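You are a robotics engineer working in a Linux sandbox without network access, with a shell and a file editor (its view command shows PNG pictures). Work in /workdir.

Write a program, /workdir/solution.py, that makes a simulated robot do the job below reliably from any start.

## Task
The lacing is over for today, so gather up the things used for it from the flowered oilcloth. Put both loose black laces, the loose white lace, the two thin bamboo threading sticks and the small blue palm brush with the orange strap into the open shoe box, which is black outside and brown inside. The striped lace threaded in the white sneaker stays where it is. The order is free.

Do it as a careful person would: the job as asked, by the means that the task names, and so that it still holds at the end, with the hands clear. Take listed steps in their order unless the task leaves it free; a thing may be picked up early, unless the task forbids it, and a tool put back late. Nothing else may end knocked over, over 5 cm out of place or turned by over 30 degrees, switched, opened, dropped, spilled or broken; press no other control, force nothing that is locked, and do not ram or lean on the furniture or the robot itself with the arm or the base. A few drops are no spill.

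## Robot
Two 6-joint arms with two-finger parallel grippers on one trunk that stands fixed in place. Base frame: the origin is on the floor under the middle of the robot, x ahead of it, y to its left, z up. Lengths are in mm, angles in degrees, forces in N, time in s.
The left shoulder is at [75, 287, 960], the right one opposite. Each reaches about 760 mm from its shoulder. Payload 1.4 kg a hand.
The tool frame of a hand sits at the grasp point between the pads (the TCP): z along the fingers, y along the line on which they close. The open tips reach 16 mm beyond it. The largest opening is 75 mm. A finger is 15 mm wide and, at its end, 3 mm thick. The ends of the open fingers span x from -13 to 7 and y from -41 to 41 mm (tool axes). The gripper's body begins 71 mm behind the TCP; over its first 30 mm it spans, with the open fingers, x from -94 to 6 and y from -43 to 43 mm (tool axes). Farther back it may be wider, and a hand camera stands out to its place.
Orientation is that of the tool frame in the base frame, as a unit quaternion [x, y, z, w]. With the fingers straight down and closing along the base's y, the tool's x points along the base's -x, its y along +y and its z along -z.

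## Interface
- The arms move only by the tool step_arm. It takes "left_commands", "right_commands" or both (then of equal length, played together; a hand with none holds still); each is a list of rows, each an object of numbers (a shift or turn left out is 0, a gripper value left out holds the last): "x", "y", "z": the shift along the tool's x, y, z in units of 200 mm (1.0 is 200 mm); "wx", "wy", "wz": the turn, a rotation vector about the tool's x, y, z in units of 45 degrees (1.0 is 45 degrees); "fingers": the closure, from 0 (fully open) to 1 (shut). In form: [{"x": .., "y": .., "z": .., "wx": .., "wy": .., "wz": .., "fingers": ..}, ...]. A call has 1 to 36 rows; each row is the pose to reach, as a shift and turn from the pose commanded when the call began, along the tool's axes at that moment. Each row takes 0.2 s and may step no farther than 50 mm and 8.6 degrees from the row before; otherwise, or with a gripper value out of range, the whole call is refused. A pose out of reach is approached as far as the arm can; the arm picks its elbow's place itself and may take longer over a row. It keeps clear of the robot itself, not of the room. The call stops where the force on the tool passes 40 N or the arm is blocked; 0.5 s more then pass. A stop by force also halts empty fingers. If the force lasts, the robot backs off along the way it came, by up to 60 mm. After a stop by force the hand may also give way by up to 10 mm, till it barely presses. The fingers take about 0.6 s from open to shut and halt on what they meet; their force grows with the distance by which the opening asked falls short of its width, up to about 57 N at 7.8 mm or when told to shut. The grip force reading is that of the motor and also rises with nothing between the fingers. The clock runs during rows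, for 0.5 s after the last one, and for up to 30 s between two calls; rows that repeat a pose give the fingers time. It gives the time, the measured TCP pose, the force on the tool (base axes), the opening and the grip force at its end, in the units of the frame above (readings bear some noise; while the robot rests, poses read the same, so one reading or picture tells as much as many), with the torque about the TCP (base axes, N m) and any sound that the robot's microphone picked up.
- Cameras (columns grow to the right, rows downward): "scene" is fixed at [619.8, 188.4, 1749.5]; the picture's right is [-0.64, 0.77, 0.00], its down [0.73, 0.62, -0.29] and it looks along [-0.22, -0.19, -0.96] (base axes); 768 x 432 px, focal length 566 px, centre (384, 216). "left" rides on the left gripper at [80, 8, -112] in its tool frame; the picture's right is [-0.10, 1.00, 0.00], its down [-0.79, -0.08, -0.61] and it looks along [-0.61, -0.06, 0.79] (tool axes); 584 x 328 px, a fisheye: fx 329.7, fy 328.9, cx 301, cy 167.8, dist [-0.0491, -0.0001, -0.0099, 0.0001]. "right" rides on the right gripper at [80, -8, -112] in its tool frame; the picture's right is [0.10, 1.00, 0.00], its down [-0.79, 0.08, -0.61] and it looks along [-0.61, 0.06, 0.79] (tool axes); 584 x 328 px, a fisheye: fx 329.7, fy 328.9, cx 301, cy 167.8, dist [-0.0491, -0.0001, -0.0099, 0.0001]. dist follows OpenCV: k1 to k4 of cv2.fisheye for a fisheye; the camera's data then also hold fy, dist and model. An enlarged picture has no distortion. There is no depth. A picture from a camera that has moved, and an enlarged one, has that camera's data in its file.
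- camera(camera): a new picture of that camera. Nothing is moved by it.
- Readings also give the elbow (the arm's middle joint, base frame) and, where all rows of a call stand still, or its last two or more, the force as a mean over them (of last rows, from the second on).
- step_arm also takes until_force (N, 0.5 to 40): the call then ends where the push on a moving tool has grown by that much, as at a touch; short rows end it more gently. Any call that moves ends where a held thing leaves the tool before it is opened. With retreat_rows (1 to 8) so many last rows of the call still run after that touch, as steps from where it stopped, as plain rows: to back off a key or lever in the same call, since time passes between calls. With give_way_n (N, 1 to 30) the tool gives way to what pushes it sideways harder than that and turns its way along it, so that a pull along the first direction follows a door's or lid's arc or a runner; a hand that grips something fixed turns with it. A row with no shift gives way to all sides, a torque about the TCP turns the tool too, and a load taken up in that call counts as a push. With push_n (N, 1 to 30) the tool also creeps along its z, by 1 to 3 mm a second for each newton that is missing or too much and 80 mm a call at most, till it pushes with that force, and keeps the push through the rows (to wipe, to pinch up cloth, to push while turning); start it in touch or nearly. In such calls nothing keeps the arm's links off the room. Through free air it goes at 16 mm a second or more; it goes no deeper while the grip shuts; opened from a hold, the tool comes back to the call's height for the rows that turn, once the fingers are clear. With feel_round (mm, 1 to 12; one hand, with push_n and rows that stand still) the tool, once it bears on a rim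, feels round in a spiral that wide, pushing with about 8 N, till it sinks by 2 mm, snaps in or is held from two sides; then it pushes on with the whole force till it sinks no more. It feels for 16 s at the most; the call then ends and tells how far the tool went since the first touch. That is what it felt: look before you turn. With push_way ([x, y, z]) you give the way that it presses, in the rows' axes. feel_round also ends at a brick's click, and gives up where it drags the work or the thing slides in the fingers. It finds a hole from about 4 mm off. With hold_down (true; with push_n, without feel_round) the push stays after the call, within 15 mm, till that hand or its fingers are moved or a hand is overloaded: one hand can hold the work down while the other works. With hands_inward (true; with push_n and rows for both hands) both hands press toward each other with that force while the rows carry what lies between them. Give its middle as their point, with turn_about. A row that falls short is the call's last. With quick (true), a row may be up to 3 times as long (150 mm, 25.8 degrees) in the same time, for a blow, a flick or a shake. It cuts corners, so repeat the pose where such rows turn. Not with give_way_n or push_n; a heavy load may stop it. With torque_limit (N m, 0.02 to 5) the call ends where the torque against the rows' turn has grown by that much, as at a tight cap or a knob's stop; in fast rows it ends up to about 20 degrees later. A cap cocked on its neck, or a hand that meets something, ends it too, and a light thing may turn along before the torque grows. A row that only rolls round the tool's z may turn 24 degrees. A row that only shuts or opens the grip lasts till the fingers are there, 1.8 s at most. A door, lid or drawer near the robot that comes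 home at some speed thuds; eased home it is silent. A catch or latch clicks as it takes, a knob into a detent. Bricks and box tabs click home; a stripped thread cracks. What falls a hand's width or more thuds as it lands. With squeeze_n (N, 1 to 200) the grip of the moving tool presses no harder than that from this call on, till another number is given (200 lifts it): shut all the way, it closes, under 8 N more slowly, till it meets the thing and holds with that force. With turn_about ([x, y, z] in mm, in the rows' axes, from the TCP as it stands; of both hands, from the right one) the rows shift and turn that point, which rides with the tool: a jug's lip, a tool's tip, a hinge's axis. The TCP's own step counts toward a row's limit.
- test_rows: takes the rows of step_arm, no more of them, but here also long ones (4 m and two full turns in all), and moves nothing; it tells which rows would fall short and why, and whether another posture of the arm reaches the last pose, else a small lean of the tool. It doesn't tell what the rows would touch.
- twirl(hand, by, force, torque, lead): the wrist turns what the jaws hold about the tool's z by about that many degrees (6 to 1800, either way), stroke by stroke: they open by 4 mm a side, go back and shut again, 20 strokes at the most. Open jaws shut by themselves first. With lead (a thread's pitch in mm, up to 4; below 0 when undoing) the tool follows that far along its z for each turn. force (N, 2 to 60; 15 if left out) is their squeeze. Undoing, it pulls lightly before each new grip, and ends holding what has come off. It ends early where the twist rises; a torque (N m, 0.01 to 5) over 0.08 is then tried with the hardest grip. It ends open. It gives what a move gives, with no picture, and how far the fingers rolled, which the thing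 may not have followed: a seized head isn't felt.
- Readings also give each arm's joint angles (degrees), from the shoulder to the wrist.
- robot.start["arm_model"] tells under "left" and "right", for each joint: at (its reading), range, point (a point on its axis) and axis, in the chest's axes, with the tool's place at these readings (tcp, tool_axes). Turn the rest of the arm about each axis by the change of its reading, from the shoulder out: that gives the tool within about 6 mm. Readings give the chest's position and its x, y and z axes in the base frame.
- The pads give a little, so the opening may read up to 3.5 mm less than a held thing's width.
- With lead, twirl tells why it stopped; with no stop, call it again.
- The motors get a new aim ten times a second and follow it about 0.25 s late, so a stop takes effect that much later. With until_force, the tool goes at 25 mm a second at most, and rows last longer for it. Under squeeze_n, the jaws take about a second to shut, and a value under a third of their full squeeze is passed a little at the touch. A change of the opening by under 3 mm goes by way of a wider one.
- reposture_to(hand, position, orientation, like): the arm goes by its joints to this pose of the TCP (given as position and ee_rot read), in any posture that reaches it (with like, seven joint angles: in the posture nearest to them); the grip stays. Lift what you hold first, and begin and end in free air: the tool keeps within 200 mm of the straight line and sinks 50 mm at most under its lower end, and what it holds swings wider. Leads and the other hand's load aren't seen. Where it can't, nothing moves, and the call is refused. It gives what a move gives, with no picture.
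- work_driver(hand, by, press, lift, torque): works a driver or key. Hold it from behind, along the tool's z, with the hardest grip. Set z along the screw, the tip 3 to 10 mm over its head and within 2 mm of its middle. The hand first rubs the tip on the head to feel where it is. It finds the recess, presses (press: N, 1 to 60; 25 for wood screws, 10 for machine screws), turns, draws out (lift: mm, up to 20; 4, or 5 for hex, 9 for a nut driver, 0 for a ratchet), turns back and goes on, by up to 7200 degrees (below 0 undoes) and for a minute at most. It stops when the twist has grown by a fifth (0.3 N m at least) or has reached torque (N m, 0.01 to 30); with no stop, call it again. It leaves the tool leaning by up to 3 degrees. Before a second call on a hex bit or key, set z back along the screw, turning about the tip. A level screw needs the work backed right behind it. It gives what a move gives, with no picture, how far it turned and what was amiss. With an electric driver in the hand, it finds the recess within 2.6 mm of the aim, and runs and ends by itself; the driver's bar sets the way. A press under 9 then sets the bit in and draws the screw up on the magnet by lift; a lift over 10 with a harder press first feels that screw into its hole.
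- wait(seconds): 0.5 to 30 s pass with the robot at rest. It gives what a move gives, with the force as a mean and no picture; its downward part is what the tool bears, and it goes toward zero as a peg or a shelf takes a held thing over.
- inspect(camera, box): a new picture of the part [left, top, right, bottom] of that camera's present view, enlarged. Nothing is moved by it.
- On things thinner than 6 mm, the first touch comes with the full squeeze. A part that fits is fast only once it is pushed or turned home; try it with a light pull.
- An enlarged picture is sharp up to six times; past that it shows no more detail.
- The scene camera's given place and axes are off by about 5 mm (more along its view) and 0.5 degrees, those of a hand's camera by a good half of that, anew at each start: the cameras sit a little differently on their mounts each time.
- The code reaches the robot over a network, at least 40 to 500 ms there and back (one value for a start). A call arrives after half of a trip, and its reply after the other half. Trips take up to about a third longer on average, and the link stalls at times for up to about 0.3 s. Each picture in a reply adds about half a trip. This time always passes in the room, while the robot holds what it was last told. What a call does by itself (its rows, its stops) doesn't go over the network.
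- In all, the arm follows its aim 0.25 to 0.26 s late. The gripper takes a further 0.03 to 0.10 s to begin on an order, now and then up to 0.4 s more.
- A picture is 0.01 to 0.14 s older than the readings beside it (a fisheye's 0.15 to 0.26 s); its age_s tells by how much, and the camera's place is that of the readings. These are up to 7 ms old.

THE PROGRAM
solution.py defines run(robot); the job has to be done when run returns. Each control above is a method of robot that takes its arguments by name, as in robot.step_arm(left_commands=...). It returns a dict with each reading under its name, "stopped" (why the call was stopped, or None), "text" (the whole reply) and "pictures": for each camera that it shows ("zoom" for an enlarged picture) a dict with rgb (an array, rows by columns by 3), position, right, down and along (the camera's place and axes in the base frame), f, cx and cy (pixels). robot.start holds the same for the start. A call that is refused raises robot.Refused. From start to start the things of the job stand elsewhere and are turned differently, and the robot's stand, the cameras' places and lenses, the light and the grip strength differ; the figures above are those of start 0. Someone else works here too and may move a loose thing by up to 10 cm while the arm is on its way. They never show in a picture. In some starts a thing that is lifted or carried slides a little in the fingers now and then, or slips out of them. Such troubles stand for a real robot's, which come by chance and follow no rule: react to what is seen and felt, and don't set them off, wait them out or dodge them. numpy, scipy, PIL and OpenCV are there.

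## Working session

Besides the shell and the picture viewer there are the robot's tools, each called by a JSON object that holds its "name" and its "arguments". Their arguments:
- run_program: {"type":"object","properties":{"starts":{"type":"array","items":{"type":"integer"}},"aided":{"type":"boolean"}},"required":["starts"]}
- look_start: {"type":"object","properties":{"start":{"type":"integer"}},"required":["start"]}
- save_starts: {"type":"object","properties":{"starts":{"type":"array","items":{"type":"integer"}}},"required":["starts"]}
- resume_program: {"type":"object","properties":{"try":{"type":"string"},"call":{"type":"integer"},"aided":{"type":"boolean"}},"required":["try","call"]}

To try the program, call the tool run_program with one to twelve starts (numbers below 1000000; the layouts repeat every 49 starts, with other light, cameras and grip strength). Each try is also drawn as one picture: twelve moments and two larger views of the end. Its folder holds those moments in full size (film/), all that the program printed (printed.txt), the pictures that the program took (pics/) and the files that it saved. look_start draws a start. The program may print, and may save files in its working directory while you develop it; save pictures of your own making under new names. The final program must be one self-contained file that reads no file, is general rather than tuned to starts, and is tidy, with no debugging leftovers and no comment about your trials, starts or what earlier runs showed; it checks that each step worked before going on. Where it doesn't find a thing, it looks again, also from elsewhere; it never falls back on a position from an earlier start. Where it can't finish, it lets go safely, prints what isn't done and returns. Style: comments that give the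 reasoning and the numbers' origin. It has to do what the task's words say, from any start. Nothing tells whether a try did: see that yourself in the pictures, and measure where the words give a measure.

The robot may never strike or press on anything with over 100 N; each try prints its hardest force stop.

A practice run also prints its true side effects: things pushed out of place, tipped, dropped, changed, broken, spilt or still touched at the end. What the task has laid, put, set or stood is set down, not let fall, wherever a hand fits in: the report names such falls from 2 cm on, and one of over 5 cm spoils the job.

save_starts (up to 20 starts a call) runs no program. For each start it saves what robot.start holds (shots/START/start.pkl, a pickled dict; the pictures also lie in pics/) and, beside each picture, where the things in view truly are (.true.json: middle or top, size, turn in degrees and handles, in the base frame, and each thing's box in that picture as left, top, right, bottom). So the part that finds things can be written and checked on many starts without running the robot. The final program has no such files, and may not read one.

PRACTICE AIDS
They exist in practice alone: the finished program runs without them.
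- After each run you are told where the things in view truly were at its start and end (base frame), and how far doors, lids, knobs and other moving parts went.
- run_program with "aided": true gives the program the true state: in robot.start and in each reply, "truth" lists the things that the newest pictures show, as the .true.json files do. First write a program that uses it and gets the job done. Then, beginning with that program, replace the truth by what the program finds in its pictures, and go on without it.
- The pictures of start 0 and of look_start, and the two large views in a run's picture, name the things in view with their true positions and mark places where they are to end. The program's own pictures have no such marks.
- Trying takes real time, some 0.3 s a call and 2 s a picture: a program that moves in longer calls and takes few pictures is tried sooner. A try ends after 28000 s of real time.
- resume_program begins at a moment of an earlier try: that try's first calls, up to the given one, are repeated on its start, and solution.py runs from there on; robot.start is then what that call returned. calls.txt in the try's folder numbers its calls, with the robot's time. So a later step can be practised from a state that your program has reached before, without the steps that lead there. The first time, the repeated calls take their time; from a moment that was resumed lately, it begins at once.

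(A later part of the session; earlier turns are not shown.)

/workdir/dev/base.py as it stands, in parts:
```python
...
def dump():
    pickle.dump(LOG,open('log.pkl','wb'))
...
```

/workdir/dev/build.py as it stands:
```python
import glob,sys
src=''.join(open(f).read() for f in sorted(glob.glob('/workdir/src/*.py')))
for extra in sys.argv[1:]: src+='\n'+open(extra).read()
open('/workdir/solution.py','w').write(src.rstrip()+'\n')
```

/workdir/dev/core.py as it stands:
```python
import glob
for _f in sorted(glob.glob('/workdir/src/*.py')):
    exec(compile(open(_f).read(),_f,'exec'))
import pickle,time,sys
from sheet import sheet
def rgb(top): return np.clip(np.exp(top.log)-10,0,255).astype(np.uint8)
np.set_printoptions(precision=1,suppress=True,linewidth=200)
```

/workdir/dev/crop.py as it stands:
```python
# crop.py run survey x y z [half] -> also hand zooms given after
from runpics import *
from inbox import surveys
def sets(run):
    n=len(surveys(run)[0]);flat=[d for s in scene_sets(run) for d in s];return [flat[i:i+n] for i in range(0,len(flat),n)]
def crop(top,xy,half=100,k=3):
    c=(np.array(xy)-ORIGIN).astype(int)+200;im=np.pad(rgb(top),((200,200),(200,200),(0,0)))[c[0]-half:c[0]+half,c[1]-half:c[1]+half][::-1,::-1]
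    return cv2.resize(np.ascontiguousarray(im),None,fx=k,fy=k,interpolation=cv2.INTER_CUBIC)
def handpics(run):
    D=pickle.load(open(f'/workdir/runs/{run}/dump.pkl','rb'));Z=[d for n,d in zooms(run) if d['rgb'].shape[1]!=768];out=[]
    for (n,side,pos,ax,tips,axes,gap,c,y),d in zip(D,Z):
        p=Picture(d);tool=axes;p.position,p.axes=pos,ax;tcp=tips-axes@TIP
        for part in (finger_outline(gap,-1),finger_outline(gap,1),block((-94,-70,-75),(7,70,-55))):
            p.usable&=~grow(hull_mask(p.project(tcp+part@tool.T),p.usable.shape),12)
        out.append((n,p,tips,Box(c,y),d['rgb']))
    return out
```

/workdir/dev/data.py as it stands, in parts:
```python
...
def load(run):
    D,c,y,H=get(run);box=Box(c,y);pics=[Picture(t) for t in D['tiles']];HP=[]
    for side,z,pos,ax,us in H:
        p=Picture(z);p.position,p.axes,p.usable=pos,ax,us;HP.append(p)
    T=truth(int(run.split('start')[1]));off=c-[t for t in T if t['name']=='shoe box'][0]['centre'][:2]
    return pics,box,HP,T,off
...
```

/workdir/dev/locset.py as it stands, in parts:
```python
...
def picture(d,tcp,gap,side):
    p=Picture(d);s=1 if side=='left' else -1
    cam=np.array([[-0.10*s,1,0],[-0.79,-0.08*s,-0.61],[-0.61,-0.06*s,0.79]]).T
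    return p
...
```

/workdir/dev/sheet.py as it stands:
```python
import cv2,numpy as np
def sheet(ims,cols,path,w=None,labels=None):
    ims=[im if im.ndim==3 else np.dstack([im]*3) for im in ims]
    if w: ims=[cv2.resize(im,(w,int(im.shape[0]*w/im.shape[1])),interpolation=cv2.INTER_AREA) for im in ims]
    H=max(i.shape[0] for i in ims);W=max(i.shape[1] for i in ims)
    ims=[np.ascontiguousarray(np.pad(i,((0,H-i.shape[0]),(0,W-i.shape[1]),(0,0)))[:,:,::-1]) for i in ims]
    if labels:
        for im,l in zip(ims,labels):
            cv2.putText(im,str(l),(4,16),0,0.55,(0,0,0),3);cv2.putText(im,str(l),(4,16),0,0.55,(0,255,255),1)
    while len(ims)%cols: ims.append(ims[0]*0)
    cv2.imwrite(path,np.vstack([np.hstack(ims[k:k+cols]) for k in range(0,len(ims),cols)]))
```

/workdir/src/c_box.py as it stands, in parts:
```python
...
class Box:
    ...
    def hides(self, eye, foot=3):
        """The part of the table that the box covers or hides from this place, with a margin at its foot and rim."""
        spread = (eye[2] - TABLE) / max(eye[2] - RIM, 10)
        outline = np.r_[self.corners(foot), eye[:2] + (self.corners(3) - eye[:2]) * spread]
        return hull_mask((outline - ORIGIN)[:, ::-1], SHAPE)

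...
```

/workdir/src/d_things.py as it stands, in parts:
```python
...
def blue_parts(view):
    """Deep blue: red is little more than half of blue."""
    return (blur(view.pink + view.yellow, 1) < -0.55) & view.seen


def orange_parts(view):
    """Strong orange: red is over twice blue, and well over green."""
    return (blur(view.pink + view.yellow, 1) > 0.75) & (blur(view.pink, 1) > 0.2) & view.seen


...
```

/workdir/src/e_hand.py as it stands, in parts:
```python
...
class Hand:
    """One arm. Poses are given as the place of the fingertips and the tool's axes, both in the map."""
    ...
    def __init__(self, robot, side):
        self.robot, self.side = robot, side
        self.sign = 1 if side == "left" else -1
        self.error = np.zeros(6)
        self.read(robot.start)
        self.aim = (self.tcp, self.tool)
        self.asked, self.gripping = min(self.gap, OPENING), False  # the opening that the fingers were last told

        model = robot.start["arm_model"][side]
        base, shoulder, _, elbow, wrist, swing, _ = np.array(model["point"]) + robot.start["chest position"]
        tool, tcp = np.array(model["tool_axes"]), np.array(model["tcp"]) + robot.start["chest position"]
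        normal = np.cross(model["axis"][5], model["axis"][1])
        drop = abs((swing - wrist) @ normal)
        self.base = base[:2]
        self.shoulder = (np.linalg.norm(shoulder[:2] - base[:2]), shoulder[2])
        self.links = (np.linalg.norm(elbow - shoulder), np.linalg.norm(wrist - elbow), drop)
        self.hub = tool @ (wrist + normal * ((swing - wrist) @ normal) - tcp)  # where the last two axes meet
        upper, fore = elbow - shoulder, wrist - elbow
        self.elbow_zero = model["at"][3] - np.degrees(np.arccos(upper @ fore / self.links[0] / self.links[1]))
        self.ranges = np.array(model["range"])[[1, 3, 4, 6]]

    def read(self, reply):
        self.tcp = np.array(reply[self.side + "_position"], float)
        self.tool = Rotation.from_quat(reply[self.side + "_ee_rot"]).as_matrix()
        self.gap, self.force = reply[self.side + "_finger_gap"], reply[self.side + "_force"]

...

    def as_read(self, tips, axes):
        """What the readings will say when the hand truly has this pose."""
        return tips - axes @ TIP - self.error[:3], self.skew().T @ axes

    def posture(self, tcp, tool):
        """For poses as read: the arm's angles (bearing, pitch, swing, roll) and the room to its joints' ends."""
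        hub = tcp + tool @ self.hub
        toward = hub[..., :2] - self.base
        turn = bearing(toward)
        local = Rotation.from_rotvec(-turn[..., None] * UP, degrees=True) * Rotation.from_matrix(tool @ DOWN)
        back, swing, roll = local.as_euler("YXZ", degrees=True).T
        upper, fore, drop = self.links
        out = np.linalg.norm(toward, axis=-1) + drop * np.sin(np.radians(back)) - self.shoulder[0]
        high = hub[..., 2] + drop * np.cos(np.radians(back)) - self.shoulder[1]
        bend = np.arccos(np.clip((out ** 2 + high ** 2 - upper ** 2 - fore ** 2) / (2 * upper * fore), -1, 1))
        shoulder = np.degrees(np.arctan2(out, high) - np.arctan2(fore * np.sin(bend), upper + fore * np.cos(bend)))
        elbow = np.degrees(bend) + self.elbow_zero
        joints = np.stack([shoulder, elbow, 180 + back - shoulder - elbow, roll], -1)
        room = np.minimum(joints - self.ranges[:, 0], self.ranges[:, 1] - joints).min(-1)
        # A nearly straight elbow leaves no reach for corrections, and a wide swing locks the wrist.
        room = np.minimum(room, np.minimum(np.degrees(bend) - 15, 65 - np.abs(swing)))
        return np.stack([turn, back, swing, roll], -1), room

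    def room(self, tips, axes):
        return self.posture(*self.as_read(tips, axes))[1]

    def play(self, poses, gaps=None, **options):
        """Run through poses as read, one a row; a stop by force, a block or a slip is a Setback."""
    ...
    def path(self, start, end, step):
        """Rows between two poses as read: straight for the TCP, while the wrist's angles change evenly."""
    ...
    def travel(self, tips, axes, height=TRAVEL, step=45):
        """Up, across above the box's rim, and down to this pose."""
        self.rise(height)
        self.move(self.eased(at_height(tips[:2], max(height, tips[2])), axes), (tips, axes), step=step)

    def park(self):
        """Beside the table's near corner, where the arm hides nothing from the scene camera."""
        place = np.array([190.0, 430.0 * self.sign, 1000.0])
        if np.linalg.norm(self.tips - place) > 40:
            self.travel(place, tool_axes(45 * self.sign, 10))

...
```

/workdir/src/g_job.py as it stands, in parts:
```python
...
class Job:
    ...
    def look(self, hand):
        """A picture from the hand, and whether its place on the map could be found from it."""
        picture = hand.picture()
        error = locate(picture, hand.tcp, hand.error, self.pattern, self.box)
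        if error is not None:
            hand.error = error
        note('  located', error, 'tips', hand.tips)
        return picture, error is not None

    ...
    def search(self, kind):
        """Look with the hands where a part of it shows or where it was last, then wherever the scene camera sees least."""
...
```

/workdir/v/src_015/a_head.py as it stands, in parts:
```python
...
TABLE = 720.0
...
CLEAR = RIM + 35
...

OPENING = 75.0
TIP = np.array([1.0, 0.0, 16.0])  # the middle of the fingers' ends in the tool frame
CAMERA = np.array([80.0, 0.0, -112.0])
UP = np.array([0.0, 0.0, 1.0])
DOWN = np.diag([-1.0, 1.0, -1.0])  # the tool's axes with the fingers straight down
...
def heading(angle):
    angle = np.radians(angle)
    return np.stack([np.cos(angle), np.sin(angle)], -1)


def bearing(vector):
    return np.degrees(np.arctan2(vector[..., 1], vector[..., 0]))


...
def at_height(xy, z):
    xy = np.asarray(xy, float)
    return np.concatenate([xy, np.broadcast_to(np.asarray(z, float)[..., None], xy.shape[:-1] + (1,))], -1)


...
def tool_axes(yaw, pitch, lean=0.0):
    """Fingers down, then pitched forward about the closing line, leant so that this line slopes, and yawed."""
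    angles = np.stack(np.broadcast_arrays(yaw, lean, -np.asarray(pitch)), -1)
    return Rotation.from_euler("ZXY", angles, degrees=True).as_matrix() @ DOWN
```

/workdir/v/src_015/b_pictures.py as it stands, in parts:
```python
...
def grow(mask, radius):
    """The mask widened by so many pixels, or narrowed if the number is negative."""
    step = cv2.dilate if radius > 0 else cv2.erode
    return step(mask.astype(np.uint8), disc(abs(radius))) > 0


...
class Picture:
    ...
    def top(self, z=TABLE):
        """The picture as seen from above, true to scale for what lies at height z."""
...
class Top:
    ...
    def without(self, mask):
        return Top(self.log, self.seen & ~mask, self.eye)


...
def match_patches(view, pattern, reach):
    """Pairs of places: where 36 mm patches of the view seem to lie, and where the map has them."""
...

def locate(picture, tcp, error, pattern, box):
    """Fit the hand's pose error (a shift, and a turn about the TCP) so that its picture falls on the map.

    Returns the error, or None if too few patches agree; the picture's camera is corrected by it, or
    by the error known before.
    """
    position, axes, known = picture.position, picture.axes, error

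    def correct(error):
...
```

```bash
cd /workdir; cp -r src v/src_019; python3 - <<'E'
p='src/b_pictures.py';s=open(p).read()
s=s[:s.index('def locate(')]+'''def locate(picture, tcp, error, pattern, box, again):
    """Fit the hand's pose error (a shift, and a turn about the TCP) so that its picture falls on the map.

    Returns the error, or None if too few patches agree; the picture's camera is corrected by it, or
    by the error known before. `again` says that this error was found nearby, in the same attitude.
    """
    position, axes, known = picture.position, picture.axes, error
    doubt = np.repeat([2, 0.4] if again else [10, 3], 3)

    def correct(error):
        turn = Rotation.from_rotvec(error[3:], degrees=True).as_matrix()
        picture.position, picture.axes = tcp + error[:3] + turn @ (position - tcp), turn @ axes

    def misses(error):
        correct(error)
        ways = rays @ picture.axes.T
        return (picture.position + ways * (TABLE - picture.position[2]) / ways[:, 2:])[:, :2] - pairs[:, 1]

    def cost(error):
        # Misses beyond the scale count little, as they are wrong matches. The patches overlap, so together they
        # are good to about 0.15 mm, however many they are; the known error settles what they leave open.
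        miss = misses(error).ravel()
        tamed = np.sign(miss) * scale * np.sqrt(np.log1p((miss / scale) ** 2))
        return np.r_[tamed / (0.15 * np.sqrt(len(pairs))), (error - known) / doubt]

    # 6 degrees at 250 mm plus both cameras' errors make up to 45 mm; each round narrows the search.
    for reach, scales in ((45, (8, 3, 1)), (10, (2, 0.7)), (4, (0.7,))):
        correct(error)
        view = picture.top().without(box.hides(picture.position))
        # The brush stands up to 29 mm over the cloth, so it shows in another place than in the map.
        pairs = match_patches(view.without(grow(blue_parts(view) | orange_parts(view), 6)), pattern, reach)
        if len(pairs) < 8:
            break
        rays = (at_height(pairs[:, 0], TABLE) - picture.position) @ picture.axes
        for scale in scales:
            error = least_squares(cost, error).x
    else:
        agree = np.linalg.norm(misses(error), axis=1) < 1.2
        if agree.sum() >= 20 and agree.mean() > 0.5 and np.all(np.abs(error - known) < 4 * doubt):
            return error
    correct(known)
    return None
'''
open(p,'w').write(s)
E
cd dev; cp ../v/loc.pkl ../v/loc_old.pkl; time python3 locset.py '019_start1?' '019_start20'; python3 - <<'E'
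import pickle,numpy as np
np.set_printoptions(precision=1,suppress=True)
A=pickle.load(open('/workdir/v/loc_old.pkl','rb'));B=pickle.load(open('/workdir/v/loc.pkl','rb'))
for a,b in zip(A,B):
    if (a[5] is None)!=(b[5] is None) or a[5] is not None and (np.abs(a[5]-b[5])/[2,2,2,1,1,1]).max()>1: print(a[:2],round(a[2]),a[3],a[5],b[5])
E
```

```text
looks 172 none first 8 none again 0
[0.9 1.2 1.8 2.1 3.1 4.6] [0.1 0.2 0.3 0.3 0.4 0.7]
019_start10 258 951 [ 3.2 -1.8 -2.9 -0.1 -0.1 -0.7]
('019_start10', 17) 766 True [  4.6 -14.6 -15.7   8.    9.9  -1.7] [-3.7 -6.9 -9.3  0.9  2.3 -2.7]
('019_start10', 200) 850 False [-10.7 -11.4 -18.5  -1.    2.8  -2.8] [-10.3 -14.  -16.7   0.    2.9  -2.8]
('019_start10', 256) 908 False None [-15.4   1.2  -7.3  -2.9   4.    3.2]
('019_start18', 127) 870 False [19.8 11.5 -6.4  1.5  2.2 -3.8] [17.5 11.9 -5.9  1.3  1.5 -4. ]
('019_start18', 135) 768 True [ 21.4  10.1 -10.2   4.1   4.2  -4. ] [18.  12.7 -5.8  1.8  1.6 -4.3]
('019_start20', 20) 762 True [ -4.8 -12.2  -1.7   7.9   4.4   2.1] [-10.7  -5.9   5.    1.9  -0.8   2. ]
real	1m5.979s
user	2m5.491s
sys	0m1.387s
```

```bash
cd /workdir; python3 - <<'E'
p='src/g_job.py';s=open(p).read()
s=s.replace("""        error = locate(picture, hand.tcp, hand.error, self.pattern, self.box)
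        if error is not None:
            hand.error = error
""","""        error = locate(picture, hand.tcp, hand.error, self.pattern, self.box, hand.near(hand.located))
        if error is not None:
            hand.error, hand.located = error, (hand.tcp, hand.tool)
""")
open(p,'w').write(s)
p='src/e_hand.py';s=open(p).read()
s=s.replace("""        self.error = np.zeros(6)
""","""        self.error, self.located = np.zeros(6), None  # of the readings; and the pose in which it was found
""")
s=s.replace("""    def as_read(self""","""    def near(self, pose):
        \"\"\"Whether the hand has only gone up or down since it had this pose as read, which leaves its error alone.\"\"\"
        return (pose is not None and np.linalg.norm((self.tcp - pose[0])[:2]) < 30
                and Rotation.from_matrix(self.tool @ pose[1].T).magnitude() < np.radians(8))

    def as_read(self""",1)
open(p,'w').write(s)
E
cat > dev/x_body.py <<'E'
import pickle
def note(*a): pass
def run(robot):
    rng=np.random.default_rng(0);out=[]
    print({k:(v if k not in('pictures','text') else '..') for k,v in robot.start.items() if k=='arm_model'})
    for side in ('left','right'):
        h=Hand(robot,side);s=h.sign;n=0
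        other=Hand(robot,'right' if side=='left' else 'left')
        other.park();h.travel(np.array([380.,200*s,950]),tool_axes(0,0))
        while n<(700 if side=='left' else 300):
            tips=np.array([rng.uniform(250,430),s*rng.uniform(-220,400),rng.choice([712,712,CLEAR,rng.uniform(720,1050)])]);ang=rng.uniform(0,360),rng.uniform(-40,45),rng.uniform(-25,25)
            ax=tool_axes(*ang)
            if h.room(tips,ax)<5: continue
            tcp,tool=h.as_read(tips,ax)
            if (tcp+tool@h.hub)[0]>330: continue
            n+=1
            start,axes=h.aim;poses=h.path(h.aim,(tcp,tool),400)
            poses=[poses[int(k)] for k in np.linspace(0,len(poses)-1,7)[1:]]
            rows=[np.r_[(p-start)@axes/200,Rotation.from_matrix(axes.T@t).as_rotvec(degrees=True)/45] for p,t in poses]
            try: r=robot.test_rows(**{side+'_commands':[dict(zip(("x","y","z","wx","wy","wz"),map(float,row))) for row in rows]})
            except robot.Refused as e: r={'text':'REFUSED '+str(e)}
            if n<3: print(r.keys())
            out.append((side,tips,ang,tcp,tool,r['text']))
        h.park()
    pickle.dump((out,robot.start['arm_model']),open('body.pkl','wb'))
E
cd dev; python3 build.py x_body.py
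```

```text
(no output)
```

{"name": "run_program", "arguments": {"starts": [22]}}

```text
start 22: the program crashed; ended at 288 s after 704 calls; force stops 0; side effects: none; picture: runs/020_start22/film.png
truly, at the start (base frame, mm): black lace middle [370.0, 271.0, 725.0]; shoe box middle [458.0, 17.0, 778.0], turned -180.0 degrees; black lace middle [495.0, 275.0, 725.0]; bamboo lacing stick middle [486.0, -147.0, 722.0], turned 21.0 degrees; short bamboo stick middle [345.0, 144.0, 722.0], turned 178.0 degrees; white lace middle [369.0, -253.0, 727.0]; blue palm brush middle [522.0, -268.0, 734.0], turned -1.0 degrees
truly, at the end (base frame, mm): black lace middle [370.0, 271.0, 725.0]; shoe box middle [458.0, 17.0, 778.0], turned -180.0 degrees; black lace middle [495.0, 275.0, 725.0]; bamboo lacing stick middle [486.0, -147.0, 722.0], turned 21.0 degrees; short bamboo stick middle [345.0, 144.0, 722.0], turned 178.0 degrees; white lace middle [369.0, -253.0, 727.0]; blue palm brush middle [522.0, -268.0, 734.0], turned -1.0 degrees
.0], [0.0, 0.0], [2.0, 175.0], [-88.0, 88.0], [2.0, 178.0], [-118.0, 118.0]], 'point': [[60.0, 300.0, -40.9], [75.0, 286.8, 0.0], [75.0, 286.8, 0.0], [115.5, 251.5, 258.5], [301.7, 88.6, 307.8], [331.7, 62.4, 234.0], [302.3, 88.4, 198.5]], 'axis': [[0.0, 0.0, -1.0], [0.6582, 0.7528, 0.0], [0.0, 0.0, 0.0], [0.6582, 0.7528, 0.0], [0.6582, 0.7528, 0.0], [0.7528, -0.6582, 0.0051], [-0.0079, -0.0012, 1.0]], 'slides': [False, False, False, False, False, False, False], 'tcp': [259.3, 88.8, 67.2], 'tool_axes': [[-1.0, 0.0035, -0.0079], [0.0035, 1.0, 0.0013], [0.0079, 0.0012, -1.0]]}, 'right': {'at': [25.66, 7.01, 0.0, 86.28, 86.32, 89.51, 25.63], 'range': [[-148.0, 173.0], [-88.0, 118.0], [0.0, 0.0], [2.0, 175.0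], [-88.0, 88.0], [2.0, 178.0], [-118.0, 118.0]], 'point': [[60.0, -300.0, -40.9], [78.0, -291.3, 0.0], [78.0, -291.3, 0.0], [107.1, -277.4, 262.0], [330.7, -169.9, 307.9], [366.7, -152.7, 234.1], [331.2, -169.4, 198.6]], 'axis': [[0.0, 0.0, 1.0], [-0.433, 0.9014, 0.0], [0.0, 0.0, 0.0], [-0.433, 0.9014, 0.0], [-0.433, 0.9014, 0.0], [-0.9014, -0.433, -0.0067], [0.0024, 0.0106, -0.9999]], 'slides': [False, False, False, False, False, False, False], 'tcp': [287.5, -168.0, 67.5], 'tool_axes': [[-1.0, -0.0006, -0.0024], [-0.0006, 0.9999, 0.0106], [0.0024, 0.0106, -0.9999]]}}}
dict_keys(['stopped', 'text', 'every row is in reach', 'pictures'])
dict_keys(['stopped', 'text', 'every row is in reach', 'pictures'])
Traceback (most recent call last):
  File "solution.py", line 1449, in run
    other.park();h.travel(np.array([380.,200*s,950]),tool_axes(0,0))
    ~~~~~~~~~~^^
  File "solution.py", line 915, in park
    self.travel(place, tool_axes(45 * self.sign, 10))
    ~~~~~~~~~~~^^^^^^^^^^^^^^^^^^^^^^^^^^^^^^^^^^^^^^
  File "solution.py", line 909, in travel
    self.move(self.eased(at_height(tips[:2], max(height, tips[2])), axes), (tips, axes), step=step)
    ~~~~~~~~~^^^^^^^^^^^^^^^^^^^^^^^^^^^^^^^^^^^^^^^^^^^^^^^^^^^^^^^^^^^^^^^^^^^^^^^^^^^^^^^^^^^^^^
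  File "solution.py", line 824, in move
    self.play(rows[1:] + rows[-1:])
    ~~~~~~~~~^^^^^^^^^^^^^^^^^^^^^^
  File "solution.py", line 801, in play
    raise Setback(f"the {self.side} arm stopped: {reply['stopped'] or 'short of its goal'}")
<run_path>.Setback: the left arm stopped: short of its goal
```

```bash
cd /workdir/dev; python3 - <<'E'
s=open('x_body.py').read()
s=s.replace("""    print({k:(v if k not in('pictures','text') else '..') for k,v in robot.start.items() if k=='arm_model'})
    for side in ('left','right'):
        h=Hand(robot,side);s=h.sign;n=0
        other=Hand(robot,'right' if side=='left' else 'left')
        other.park();""","""    H=[Hand(robot,side) for side in ('left','right')]
    for h in H: h.park()
    for h in H:
        side=h.side;s=h.sign;n=0
        """)
s=s.replace("            if n<3: print(r.keys())\n","").replace("r['text']))","r['text'],r.get('every row is in reach')))")
open('x_body.py','w').write(s)
E
python3 build.py x_body.py; tail -22 ../solution.py
```

```text
def run(robot):
    rng=np.random.default_rng(0);out=[]
    H=[Hand(robot,side) for side in ('left','right')]
    for h in H: h.park()
    for h in H:
        side=h.side;s=h.sign;n=0
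        h.travel(np.array([380.,200*s,950]),tool_axes(0,0))
        while n<(700 if side=='left' else 300):
            tips=np.array([rng.uniform(250,430),s*rng.uniform(-220,400),rng.choice([712,712,CLEAR,rng.uniform(720,1050)])]);ang=rng.uniform(0,360),rng.uniform(-40,45),rng.uniform(-25,25)
            ax=tool_axes(*ang)
            if h.room(tips,ax)<5: continue
            tcp,tool=h.as_read(tips,ax)
            if (tcp+tool@h.hub)[0]>330: continue
            n+=1
            start,axes=h.aim;poses=h.path(h.aim,(tcp,tool),400)
            poses=[poses[int(k)] for k in np.linspace(0,len(poses)-1,7)[1:]]
            rows=[np.r_[(p-start)@axes/200,Rotation.from_matrix(axes.T@t).as_rotvec(degrees=True)/45] for p,t in poses]
            try: r=robot.test_rows(**{side+'_commands':[dict(zip(("x","y","z","wx","wy","wz"),map(float,row))) for row in rows]})
            except robot.Refused as e: r={'text':'REFUSED '+str(e)}
            out.append((side,tips,ang,tcp,tool,r['text'],r.get('every row is in reach')))
        h.park()
    pickle.dump((out,robot.start['arm_model']),open('body.pkl','wb'))
```

{"name": "run_program", "arguments": {"starts": [22]}}

```text
start 22: the program ran to its end; ended at 414 s after 1006 calls; force stops 0; side effects: none; picture: runs/021_start22/film.png
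truly, at the start (base frame, mm): black lace middle [370.0, 271.0, 725.0]; shoe box middle [458.0, 17.0, 778.0], turned -180.0 degrees; black lace middle [495.0, 275.0, 725.0]; bamboo lacing stick middle [486.0, -147.0, 722.0], turned 21.0 degrees; short bamboo stick middle [345.0, 144.0, 722.0], turned 178.0 degrees; white lace middle [369.0, -253.0, 727.0]; blue palm brush middle [522.0, -268.0, 734.0], turned -1.0 degrees
truly, at the end (base frame, mm): black lace middle [370.0, 271.0, 725.0]; shoe box middle [458.0, 17.0, 778.0], turned -180.0 degrees; black lace middle [495.0, 275.0, 725.0]; bamboo lacing stick middle [486.0, -147.0, 722.0], turned 21.0 degrees; short bamboo stick middle [345.0, 144.0, 722.0], turned 178.0 degrees; white lace middle [369.0, -253.0, 727.0]; blue palm brush middle [522.0, -268.0, 734.0], turned -1.0 degrees
```

```bash
cd /workdir/dev; cat > t18.py <<'E'
import pickle,re,collections,numpy as np
out,model=pickle.load(open('/workdir/runs/021_start22/body.pkl','rb'))
print(collections.Counter(o[6] for o in out))
c=collections.Counter(re.sub(r'[\d.]+','N',o[5])[:260] for o in out)
for t,n in c.most_common(6): print(n,repr(t))
print([o[5] for o in out if 'body' in o[5]][0])
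E
python3 t18.py
```

```text
Counter({'': 871, None: 129})
871 'every row is in reach'
17 "left hand would fall short: row N, N (row N: the arm would meet the robot's body; short by N mm and N degrees; no clear posture reaches the last pose from here; it does with the tool turned by [-N, N, -N] degrees about the base axes)"
10 "left hand would fall short: row N (row N: the arm would meet the robot's body; short by N mm and N degrees; no clear posture reaches the last pose from here; it does with the tool turned by [-N, N, -N] degrees about the base axes)"
9 "left hand would fall short: row N, N (row N: the arm would meet the robot's body; short by N mm and N degrees; no clear posture reaches the last pose from here; it does with the tool turned by [N, N, N] degrees about the base axes)"
9 "left hand would fall short: row N (row N: the arm would meet the robot's body; short by N mm and N degrees; no clear posture reaches the last pose from here; it does with the tool turned by [N, N, N] degrees about the base axes)"
9 "right hand would fall short: row N, N (row N: the arm would meet the robot's body; short by N mm and N degrees; no clear posture reaches the last pose from here; it does with the tool turned by [-N, N, -N] degrees about the base axes)"
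left hand would fall short: row 5, 6 (row 5: the arm would meet the robot's body; short by 27.0 mm and 3.0 degrees; no clear posture reaches the last pose from here; it does with the tool turned by [3.0, 15.0, 0.0] degrees about the base axes)
```

```bash
cd /workdir/dev; cat > t19.py <<'E'
from core import *
import re,types
out,model=pickle.load(open('/workdir/runs/021_start22/body.pkl','rb'))
st=pickle.load(open('/workdir/shots/22/start.pkl','rb'));st['arm_model']=model
H={s:Hand(types.SimpleNamespace(start=st),s) for s in ('left','right')}
def chain(h,tcp,tool):
    hub=tcp+tool@h.hub;t=hub[:2]-h.base;turn=bearing(t)
    local=Rotation.from_rotvec(-turn*UP,degrees=True)*Rotation.from_matrix(tool@DOWN)
    back,swing,roll=local.as_euler('YXZ',degrees=True)
    upper,fore,drop=h.links
    o=np.linalg.norm(t)+drop*np.sin(np.radians(back))-h.shoulder[0];hi=hub[2]+drop*np.cos(np.radians(back))-h.shoulder[1]
    bend=np.arccos(np.clip((o*o+hi*hi-upper**2-fore**2)/(2*upper*fore),-1,1))
    sh=np.arctan2(o,hi)-np.arctan2(fore*np.sin(bend),upper+fore*np.cos(bend))
    P=lambda r,z:np.r_[h.base+(r+h.shoulder[0])*heading(turn),z+h.shoulder[1]]
    return P(0,0),P(upper*np.sin(sh),upper*np.cos(sh)),P(o,hi),hub,turn,np.degrees(sh),np.degrees(bend),back,swing,roll
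rows=[]
for side,tips,ang,tcp,tool,text,_ in out:
    m=re.search(r'short: row ([\d, ]+) \(row \d+: ([^;]*); short by ([\d.]+) mm',text)
    bad=bool(m) and '6' in m[1]
    rows.append((side,tips,ang,tcp,tool,bad,m and m[2],m and m[1],chain(H[side],tcp,tool)))
if __name__=='__main__':
    import collections
    print(collections.Counter((r[5],r[6]) for r in rows))
    im=np.full((800,1500,3),255,np.uint8)
    for r in rows:
        s=1 if r[0]=='left' else -1;c=(0,0,255) if r[5] else (0,160,0)
        el,wr,hub=r[8][1:4]
        cv2.circle(im,(int((wr[0]-100)*1.6),int(800-(wr[2]-850)*1.6)),2,c,-1)
        cv2.circle(im,(500+int((hub[0]-100)*1.6),int(800-(hub[2]-850)*1.6)),2,c,-1)
        cv2.circle(im,(1000+int((hub[0]-100)*1.6),int(400-hub[1]*s*0.8)),2,c,-1)
    cv2.imwrite('/workdir/v/a.png',im)
E
python3 t19.py
```

```text
Counter({(False, None): 871, (True, "the arm would meet the robot's body"): 126, (True, "the arm can't take that pose from this posture"): 1, (True, 'joint 4 at its end (1 is at the shoulder)'): 1, (True, 'joint 6 at its end (1 is at the shoulder)'): 1})
```

View /workdir/v/a.png

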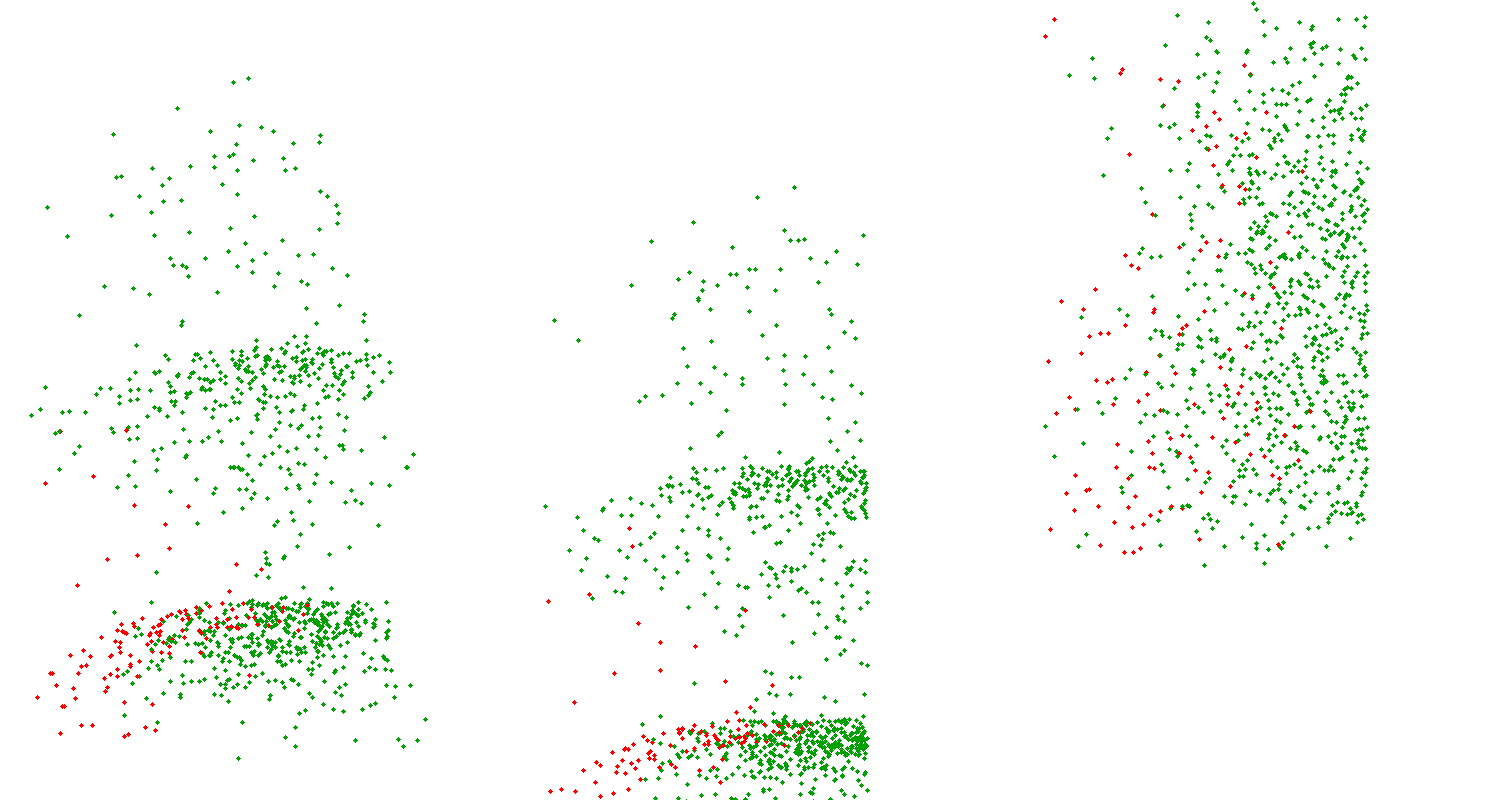

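```bash
cd /workdir/dev; cat > t20.py <<'E'
from t19 import *
R=[r for r in rows if not r[5] or 'body' in r[6]]
y=np.array([r[5] for r in R]);tcp=np.array([r[3] for r in R]);tool=np.array([r[4] for r in R])
el,wr,hub=(np.array([r[8][k] for r in R]) for k in (1,2,3));sg=np.array([1 if r[0]=='left' else -1 for r in R])
def d(P,X,Z0,Z1):
    b=np.stack([P[...,0]-X,np.maximum(Z0-P[...,2],P[...,2]-Z1)],-1)
    return np.linalg.norm(np.maximum(b,0),axis=-1)+np.minimum(b.max(-1),0)
T=lambda p:tcp+tool@np.array(p,float)
parts=lambda:{'cam':T([86,0,-121]),'rail':T([-80,0,-80]),'mot':T([-44,0,-130]),'hub':hub,'wr':wr,'f1':0.8*wr+0.2*el,'f2':.6*wr+.4*el}
def score(p,names):
    P=parts();return np.min([d(P[n],*p[:3])-r for n,r in zip(names,p[3:])],0)
for names in (['cam','hub'],['cam','hub','wr'],['cam','rail','mot','hub','wr','f1','f2']):
    best=None
    for seed in range(6):
        p0=np.r_[160,870,895,[45]*len(names)]+np.random.default_rng(seed).normal(0,10,3+len(names))
        r=minimize(lambda p:np.logaddexp(0,np.where(y,1,-1)*score(p,names)/3).sum()+1e-3*((p[3:]-45)**2).sum(),p0,method='Powell')
        if best is None or r.fun<best.fun: best=r
    s=score(best.x,names);print(names,best.x,round(best.fun,1),'errors',((s<0)!=y).sum(),'bad max',np.sort(s[y])[-6:],'good min',np.sort(s[~y])[:6])
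E
python3 t20.py
```

```text
['cam', 'hub'] [182.5 592.1 913.   -7.9  28.2] 195.5 errors 43 bad max [19.6 27.2 32.7 32.7 33.3 37.4] good min [-31.4 -29.9 -21.7 -21.4 -19.6 -16.8]
['cam', 'hub', 'wr'] [165.5 731.  893.6   9.2  45.1  25.7] 197.0 errors 43 bad max [24.8 27.2 32.7 33.3 35.2 39.9] good min [-29.  -27.6 -21.1 -19.6 -19.3 -14.4]
['cam', 'rail', 'mot', 'hub', 'wr', 'f1', 'f2'] [157.8 765.9 851.5  19.3  46.1  37.   36.8  55.6  45.   45. ] 69.8 errors 25 bad max [ 4.8  6.   6.4 12.  15.5 36.2] good min [-15.2 -12.1  -7.8  -6.   -2.1  -1.9]
```

```bash
cd /workdir/dev; cat >> t20.py <<'E'
print('---')
def score2(p,detail=False):
    P=[T([p[3],0,p[4]]),T([p[5],0,p[6]]),hub,wr]
    D=np.array([d(q,p[0],p[1],p[2])-r for q,r in zip(P,p[7:])])
    return D if detail else D.min(0)
best=None
for seed in range(8):
    p0=np.r_[160,800,880,86,-121,-80,-80,25,45,45,50]+np.random.default_rng(seed).normal(0,8,11)
    r=minimize(lambda p:np.minimum(np.logaddexp(0,np.where(y,1,-1)*score2(p)/2),4).sum()+1e-3*((p[7:]-45)**2).sum(),p0,method='Powell')
    if best is None or r.fun<best.fun: best=r
s=score2(best.x);print(best.x,round(best.fun,1),'errors',((s<0)!=y).sum(),'bad max',np.sort(s[y])[-8:],'good min',np.sort(s[~y])[:8])
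D=score2(best.x,True)
for k in np.argsort(-s*y)[:8]: print(R[k][0],R[k][1],np.array(R[k][2]),D[:,k],'hub',hub[k],'wr',wr[k],'cam',T([86,0,-121])[k])
print(np.bincount(D.argmin(0)[y]))
E
sed -i 's/^for names in (.*/for names in ():/' t20.py; python3 t20.py
```

```text
---
[ 164.3  763.8  833.4   78.5 -105.7  -50.3  -53.5   24.2   65.2   32.7   69.1] 48.0 errors 17 bad max [ 0.8  0.8  1.4  1.6  2.5  3.6  4.5 41.5] good min [-12.2  -9.7  -6.8  -4.   -4.   -2.4  -1.2  -0.6]
left [253.  299.3 846.7] [344.5  36.2   4. ] [ 41.5  67.3 154.6 177.6] hub [ 181.1  306.6 1020. ] wr [ 138.   304.2 1080.1] cam [107.9 335.2 907. ]
left [ 257.6 -166.3  712. ] [239.5  27.2  13.1] [118.2   4.5  64.9  70.4] hub [ 243.9 -107.9  889.9] wr [230.4 -78.  956.2] cam [311.6 -37.7 792.8]
left [265.2 167.3 853.9] [234.  -32.3  16.5] [148.8   3.6 112.6 149.9] hub [155.9  79.4 978.6] wr [ 158.2   74.  1052.4] cam [ 227.5  193.1 1008.5]
left [309.6 -65.1 712. ] [ 28.7  29.  -13. ] [ 2.5 80.7 66.8 78.9] hub [247.  -53.  888.6] wr [239.4 -38.7 960.8] cam [ 177.6 -117.2  788.5]
right [265.5   4.6 712. ] [136.5  23.2 -20.3] [144.1   1.6  62.1  66.6] hub [243.3 -62.9 885.7] wr [226.  -85.3 954.2] cam [ 339.3 -109.5  798.7]
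left [302.  255.3 787.3] [353.5  29.1  -0.6] [  1.4  88.9 129.1 137.9] hub [253.4 262.7 968.5] wr [ 218.1  269.5 1033.2] cam [162.2 272.  865.8]
right [306.4 180.8 712. ] [346.3  23.6   2.4] [  0.8  94.7  93.9 104.1] hub [273.8 181.  896.9] wr [270.2 173.  970.4] cam [176.5 208.6 803.4]
left [258.  -36.5 712. ] [247.7  -0.8   7.2] [84.1  0.8 47.5 73.4] hub [218.8 -72.  892.2] wr [216.5 -66.6 965.9] cam [273.5  46.8 849.1]
[73 42  9  2]
```

```bash
cd /workdir; python3 - <<'E'
p='src/e_hand.py';s=open(p).read()
s=s.replace("""        room = np.minimum(room, np.minimum(np.degrees(bend) - 15, 65 - np.abs(swing)))
        return np.stack([turn, back, swing, roll], -1), room
""","""        room = np.minimum(room, np.minimum(np.degrees(bend) - 15, 65 - np.abs(swing)))
        # The robot keeps the camera, the fingers' drive and the wrist off the plate that bears the arms.
        wrist = at_height(self.base + (out + self.shoulder[0])[..., None] * heading(turn), high + self.shoulder[1])
        for centre, radius in ((tcp + tool @ CAMERA, 30), (tcp + tool @ [-50, 0, -54], 68), (wrist, 62)):
            room = np.minimum(room, np.linalg.norm(np.maximum(centre[..., ::2] - PLATE, 0), axis=-1) - radius)
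        return np.stack([turn, back, swing, roll], -1), room
""")
open(p,'w').write(s)
p='src/a_head.py';s=open(p).read()
s=s.replace("""OPENING = 75.0
""","""PLATE = np.array([165.0, 850.0])  # x and z of the upper front edge of the robot's plate, as test_rows finds it
OPENING = 75.0
""")
open(p,'w').write(s)
E
cd dev; cat > t21.py <<'E'
from t19 import *
y=np.array([r[5] for r in rows]);room=np.array([H[r[0]].posture(r[3],r[4])[1] for r in rows])
print('bad admitted',np.sort(room[y])[-8:],'good lost',(room[~y]<5).sum(),(~y).sum())
for a in ((308.8,151.1,178.37,-30,7.5,'right'),(317.9,182.9,340.8,40,-2.5,'left'),(306.5,186.9,340.8,35,-2.5,'left'),(329.2,179,340.8,40,-5,'left')):
    print(a,[H[a[5]].room(np.array([a[0],a[1],z]),tool_axes(*a[2:5])).round(1) for z in (720,760,800,840,871)])
E
python3 t21.py; cat fake.py
```

```text
bad admitted [-3.6 -2.7 -1.7  1.1  5.1  7.8  8.9 11.1] good lost 62 871
(308.8, 151.1, 178.37, -30, 7.5, 'right') [np.float64(-3.2), np.float64(-3.2), np.float64(-3.2), np.float64(1.4), np.float64(13.5)]
(317.9, 182.9, 340.8, 40, -2.5, 'left') [np.float64(-11.3), np.float64(-11.3), np.float64(-11.3), np.float64(11.7), np.float64(24.3)]
(306.5, 186.9, 340.8, 35, -2.5, 'left') [np.float64(-18.1), np.float64(-18.1), np.float64(-14.8), np.float64(20.9), np.float64(27.5)]
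(329.2, 179, 340.8, 40, -5, 'left') [np.float64(0.7), np.float64(0.7), np.float64(0.7), np.float64(18.2), np.float64(26.1)]
# kinematic dry run on the true layouts: plans, row limits and joint room
from core import *
from layout import truth
import builtins
LOG=[]
def note(*a): LOG.append(a)
import core; core.note=note
class Fake:
    class Refused(Exception): pass
    def __init__(s,start):
        s.start=start;s.p={k:(np.array(start[k+'_position'],float),Rotation.from_quat(start[k+'_ee_rot']).as_matrix()) for k in('left','right')};s.gap={'left':75,'right':75};s.worst=99;s.rows=0;s.width=0;s.hands=None
    def step_arm(s,**kw):
        side='left' if 'left_commands' in kw else 'right';p0,R0=s.p[side];p,R=p0,R0;h=s.hands[side=='right'];P=[];Q=[]
        assert 1<=len(kw[side+'_commands'])<=36
        for r in kw[side+'_commands']:
            q=p0+R0@np.array([r['x'],r['y'],r['z']])*200;S=R0@Rotation.from_rotvec(np.array([r['wx'],r['wy'],r['wz']])*45,degrees=True).as_matrix()
            assert np.linalg.norm(q-p)<=50 and np.degrees(Rotation.from_matrix(R.T@S).magnitude())<=8.6,(np.linalg.norm(q-p),np.degrees(Rotation.from_matrix(R.T@S).magnitude()))
            p,R=q,S;P.append(p);Q.append(R);s.rows+=1
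        room=h.posture(np.array(P),np.array(Q))[1];s.worst=min(s.worst,room[1:].min() if len(room)>1 else 99)
        s.p[side]=(p,R);g=75*(1-r['fingers']);s.gap[side]=max(g,s.width)
        if g>s.width and 'squeeze_n' in kw: s.width=0
        low=p[2]+(R@TIP)[2]-tip_drop(R,s.gap[side]);pr=p+UP*max(720-low,0)
        return {side+'_position':pr,side+'_ee_rot':Rotation.from_matrix(R).as_quat(),side+'_finger_gap':s.gap[side],side+'_force':[0,0,max(720-low,0)],'stopped':None,'text':''}
def synth(t,shift=(0,0)):
    c=np.array(t['centre'][:2])+shift
    if 'brush' in t['name']:
        u=(GRID-c)@heading(np.array([t['yaw'],t['yaw']+90])).T;return Brush((np.abs(u[...,0]/41)**3+np.abs(u[...,1]/25)**3)<1)
    if 'black' in t['name']:
        th=BlackLace((np.abs(GRID-c)<[25,70]).all(2)&(np.indices(SHAPE)[0]%10<4));return th
    if 'stick' in t['name']:
        return Stick(c+np.outer([-.5,.5],heading(t['yaw']))*t['size'][0],c+np.outer([-.5,.5],heading(t['yaw']))*(t['size'][0]+12),100)
def setup(i):
    st=pickle.load(open(f'/workdir/shots/{i}/start.pkl','rb'));R=Fake(st);J=Job(R);R.hands=J.hands;T=truth(i)
    b=[t for t in T if t['name']=='shoe box'][0];J.box=Box(b['centre'][:2],b['yaw'])
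    w=[t for t in T if t['name']=='white lace'][0]['centre'];o=np.array(w[:2])-[419,-253]
    J.cloth=((GRID>=o+[350,-335])&(GRID<=o+[850,335])).all(2);J.table=ndimage.distance_transform_edt(J.cloth);J.sneaker=np.zeros(SHAPE,bool)
    J.look=lambda hand:(Dummy(),True);J.box_has_moved=lambda:False
    return R,J,T
class Dummy:
    position=np.array([0,0,2000.])
    def top(s,z): return Top(np.zeros(SHAPE+(3,),np.float32),np.zeros(SHAPE,bool),None)
def short(p): return p and f'{p.hand.side[0]} {p.tips[:2].round()} c{p.cost:.0f} y{p.yaw:.0f} p{p.pitch:.0f} l{p.lean:.0f}'
if __name__=='__main__':
  for i in (list(map(int,sys.argv[1:])) or range(40)):
    R,J,T=setup(i);out=f'{i:2d}'
    for t in sorted(T,key=lambda t:'brush' not in t['name']):
        th=synth(t)
        if th is None: continue
        J.things=[th];LOG.clear();R.worst=99;g=J.grasp_for(th)
        R.width=0
        o=Hand.grip
        def ot(s,squeeze,press=None):
            if press is not None: R.width=48 if isinstance(th,Brush) else 3.4
            o(s,squeeze,press or 0)
        Hand.grip=ot
        try: J.fetch(th)
        except Setback as e: out+=f' SETBACK {e}'
        Hand.grip=o
        for h in J.hands: h.park()
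        pl=[a[1] for a in LOG if a[0]=='  placing']
        out+=f" | {t['name'][:5]} "+(f"c{g.cost:.0f} p{g.pitch:.0f} l{g.lean:.0f}" if g else 'RAKE')+(f" >c{pl[0]['cost']:.0f} z{pl[0]['tips'][2]:.0f}" if pl and pl[0] else '')+(f' ROOM{R.worst:.0f}' if R.worst<0.5 else '')+''.join(f' top{a[1][2]:.0f}' for a in LOG if a[0]=='  top')
    J.missing[Tail]=0;out+=' | tails'
    for ends,o_ in J.box.walls():
        for sh in (0.03,0.5,0.97):
            th=Tail(ends[0]+sh*(ends[1]-ends[0]),o_);J.things=[];g=J.grasp_for(th);out+=' %s'%(g and round(g.cost) or '-')
        out+=' v%s,'%('+' if plan_view(J.hands,at_height(ends.mean(0),RIM),o_+90,lambda eye:(ends[0]-eye)@heading(o_)>90) else '-')
    print(out,flush=True)
```

```bash
cd /workdir/dev; (python3 fake.py $(seq 0 19) > ../v/f1.txt 2>&1 & python3 fake.py $(seq 20 39) > ../v/f2.txt 2>&1; wait); cat ../v/f1.txt ../v/f2.txt | sed 's/| tails.*//; s/| black c[0-9]* p0 l0 >c[0-9]* z7[0-9]* top12[0-9]* //g; s/ z7[0-9]*//g' | cut -c1-200
```

```text
 0 | blue  c14 p-20 l0 >c56 | bambo c0 p0 l0 >c30 | short c13 p-10 l0 >c45 
 1 | blue  c16 p5 l0 >c10 | bambo RAKE | short c44 p20 l-10 >c45 
 2 | blue  c4 p5 l0 >c5 | bambo RAKE | short c0 p0 l0 >c69 
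 3 | blue  c59 p-35 l8 >c56 | bambo c0 p0 l0 >c26 | short RAKE 
 4 | blue  c0 p0 l0 >c0 | bambo c10 p-5 l0 >c92 | short RAKE 
 5 | blue  c0 p0 l0 >c2 | bambo c0 p0 l0 >c85 | short RAKE 
 6 | blue  c0 p0 l0 >c7 | bambo c0 p0 l0 >c70 | short c21 p-30 l0 >c73 
 7 | blue  c4 p5 l0 >c17 | bambo RAKE | short c21 p30 l0 >c43 
 8 | blue  c4 p-5 l0 >c58 | bambo c28 p40 l0 >c54 | short c8 p0 l-2 >c66 
 9 | blue  c0 p0 l0 >c21 | bambo c72 p40 l12 >c75 | short c7 p10 l0 >c97 
10 | blue  c0 p0 l0 >c29 | bambo c28 p0 l8 >c75 | short c10 p15 l0 >c61 
11 | blue  c82 p-30 l12 >c77 | bambo c0 p0 l0 >c110 | short c28 p40 l0 >c66 
12 | blue  c8 p0 l2 >c2 | bambo c0 p0 l0 >c69 | short c36 p20 l-8 >c47 
13 | blue  c0 p0 l0 >c1 | black c38 p0 l0 >c33 top1196 | bambo RAKE | short RAKE 
14 | blue  c0 p0 l0 >c1 | bambo c0 p0 l0 >c64 | short c0 p0 l0 >c53 
15 | blue  c0 p0 l0 >c0 | bambo c62 p-35 l-12 >c116 | short c0 p0 l0 >c79 
16 | blue  c0 p0 l0 >c48 | bambo RAKE | short RAKE 
17 | blue  c60 p-10 l-18 >c29 | bambo c29 p20 l5 >c51 | short c0 p0 l0 >c57 
18 | blue  c0 p0 l0 >c3 | bambo c0 p0 l0 >c93 | short c0 p0 l0 >c77 
19 | blue  c0 p0 l0 >c0 | bambo c7 p-10 l0 >c76 | short c0 p0 l0 >c82 
20 | blue  c0 p0 l0 >c1 | bambo c11 p5 l2 >c82 | short c0 p0 l0 >c82 
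21 | blue  c4 p5 l0 >c9 | bambo RAKE | short RAKE 
22 | blue  c4 p5 l0 >c14 | bambo c14 p20 l0 >c33 | short c36 p-35 l0 >c123 
23 | blue  c10 p15 l0 >c58 | bambo RAKE | short c0 p0 l0 >c61 
24 | blue  c10 p15 l0 >c14 | bambo c0 p0 l0 >c48 | short c8 p0 l-2 >c44 
25 | blue  c4 p5 l0 >c5 | bambo c22 p0 l8 >c90 | short c0 p0 l0 >c71 
26 | blue  c0 p0 l0 >c4 | bambo c36 p0 l10 >c90 | short c0 p0 l0 >c76 
27 | blue  c10 p15 l0 >c15 | bambo c0 p0 l0 >c49 | short c0 p0 l0 >c50 
28 | blue  c0 p0 l0 >c20 | bambo c0 p0 l0 >c93 | short c58 p30 l-12 >c89 
29 | blue  c4 p-5 l0 >c9 | bambo c0 p0 l0 >c91 | short c0 p0 l0 >c51 
30 | blue  c7 p10 l0 >c32 | bambo c0 p0 l0 >c56 | short RAKE 
31 | blue  c0 p0 l0 >c2 | bambo c0 p0 l0 >c88 | short c6 p0 l0 >c79 
32 | blue  c34 p-5 l-10 >c22 | bambo c26 p15 l5 >c37 | short c0 p0 l0 >c57 
33 | blue  c0 p0 l0 >c3 | bambo c22 p0 l8 >c63 | short c10 p-15 l0 >c33 
34 | blue  c48 p40 l2 >c33 | bambo c10 p15 l0 >c88 | short c40 p40 l0 >c118 
35 | blue  c10 p15 l0 >c14 | bambo c0 p0 l0 >c51 | short c24 p35 l0 >c96 
36 | blue  c0 p0 l0 >c3 | bambo c0 p0 l0 >c63 | short c0 p0 l0 >c62 
37 | blue  c7 p10 l0 >c9 | bambo c0 p0 l0 >c89 | short c39 p-15 l8 >c62 
38 | blue  c0 p0 l0 >c3 | bambo c0 p0 l0 >c90 | short c0 p0 l0 >c80 
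39 | blue  c0 p0 l0 >c29 | bambo c0 p0 l0 >c58 | short c0 p0 l0 >c80 
```

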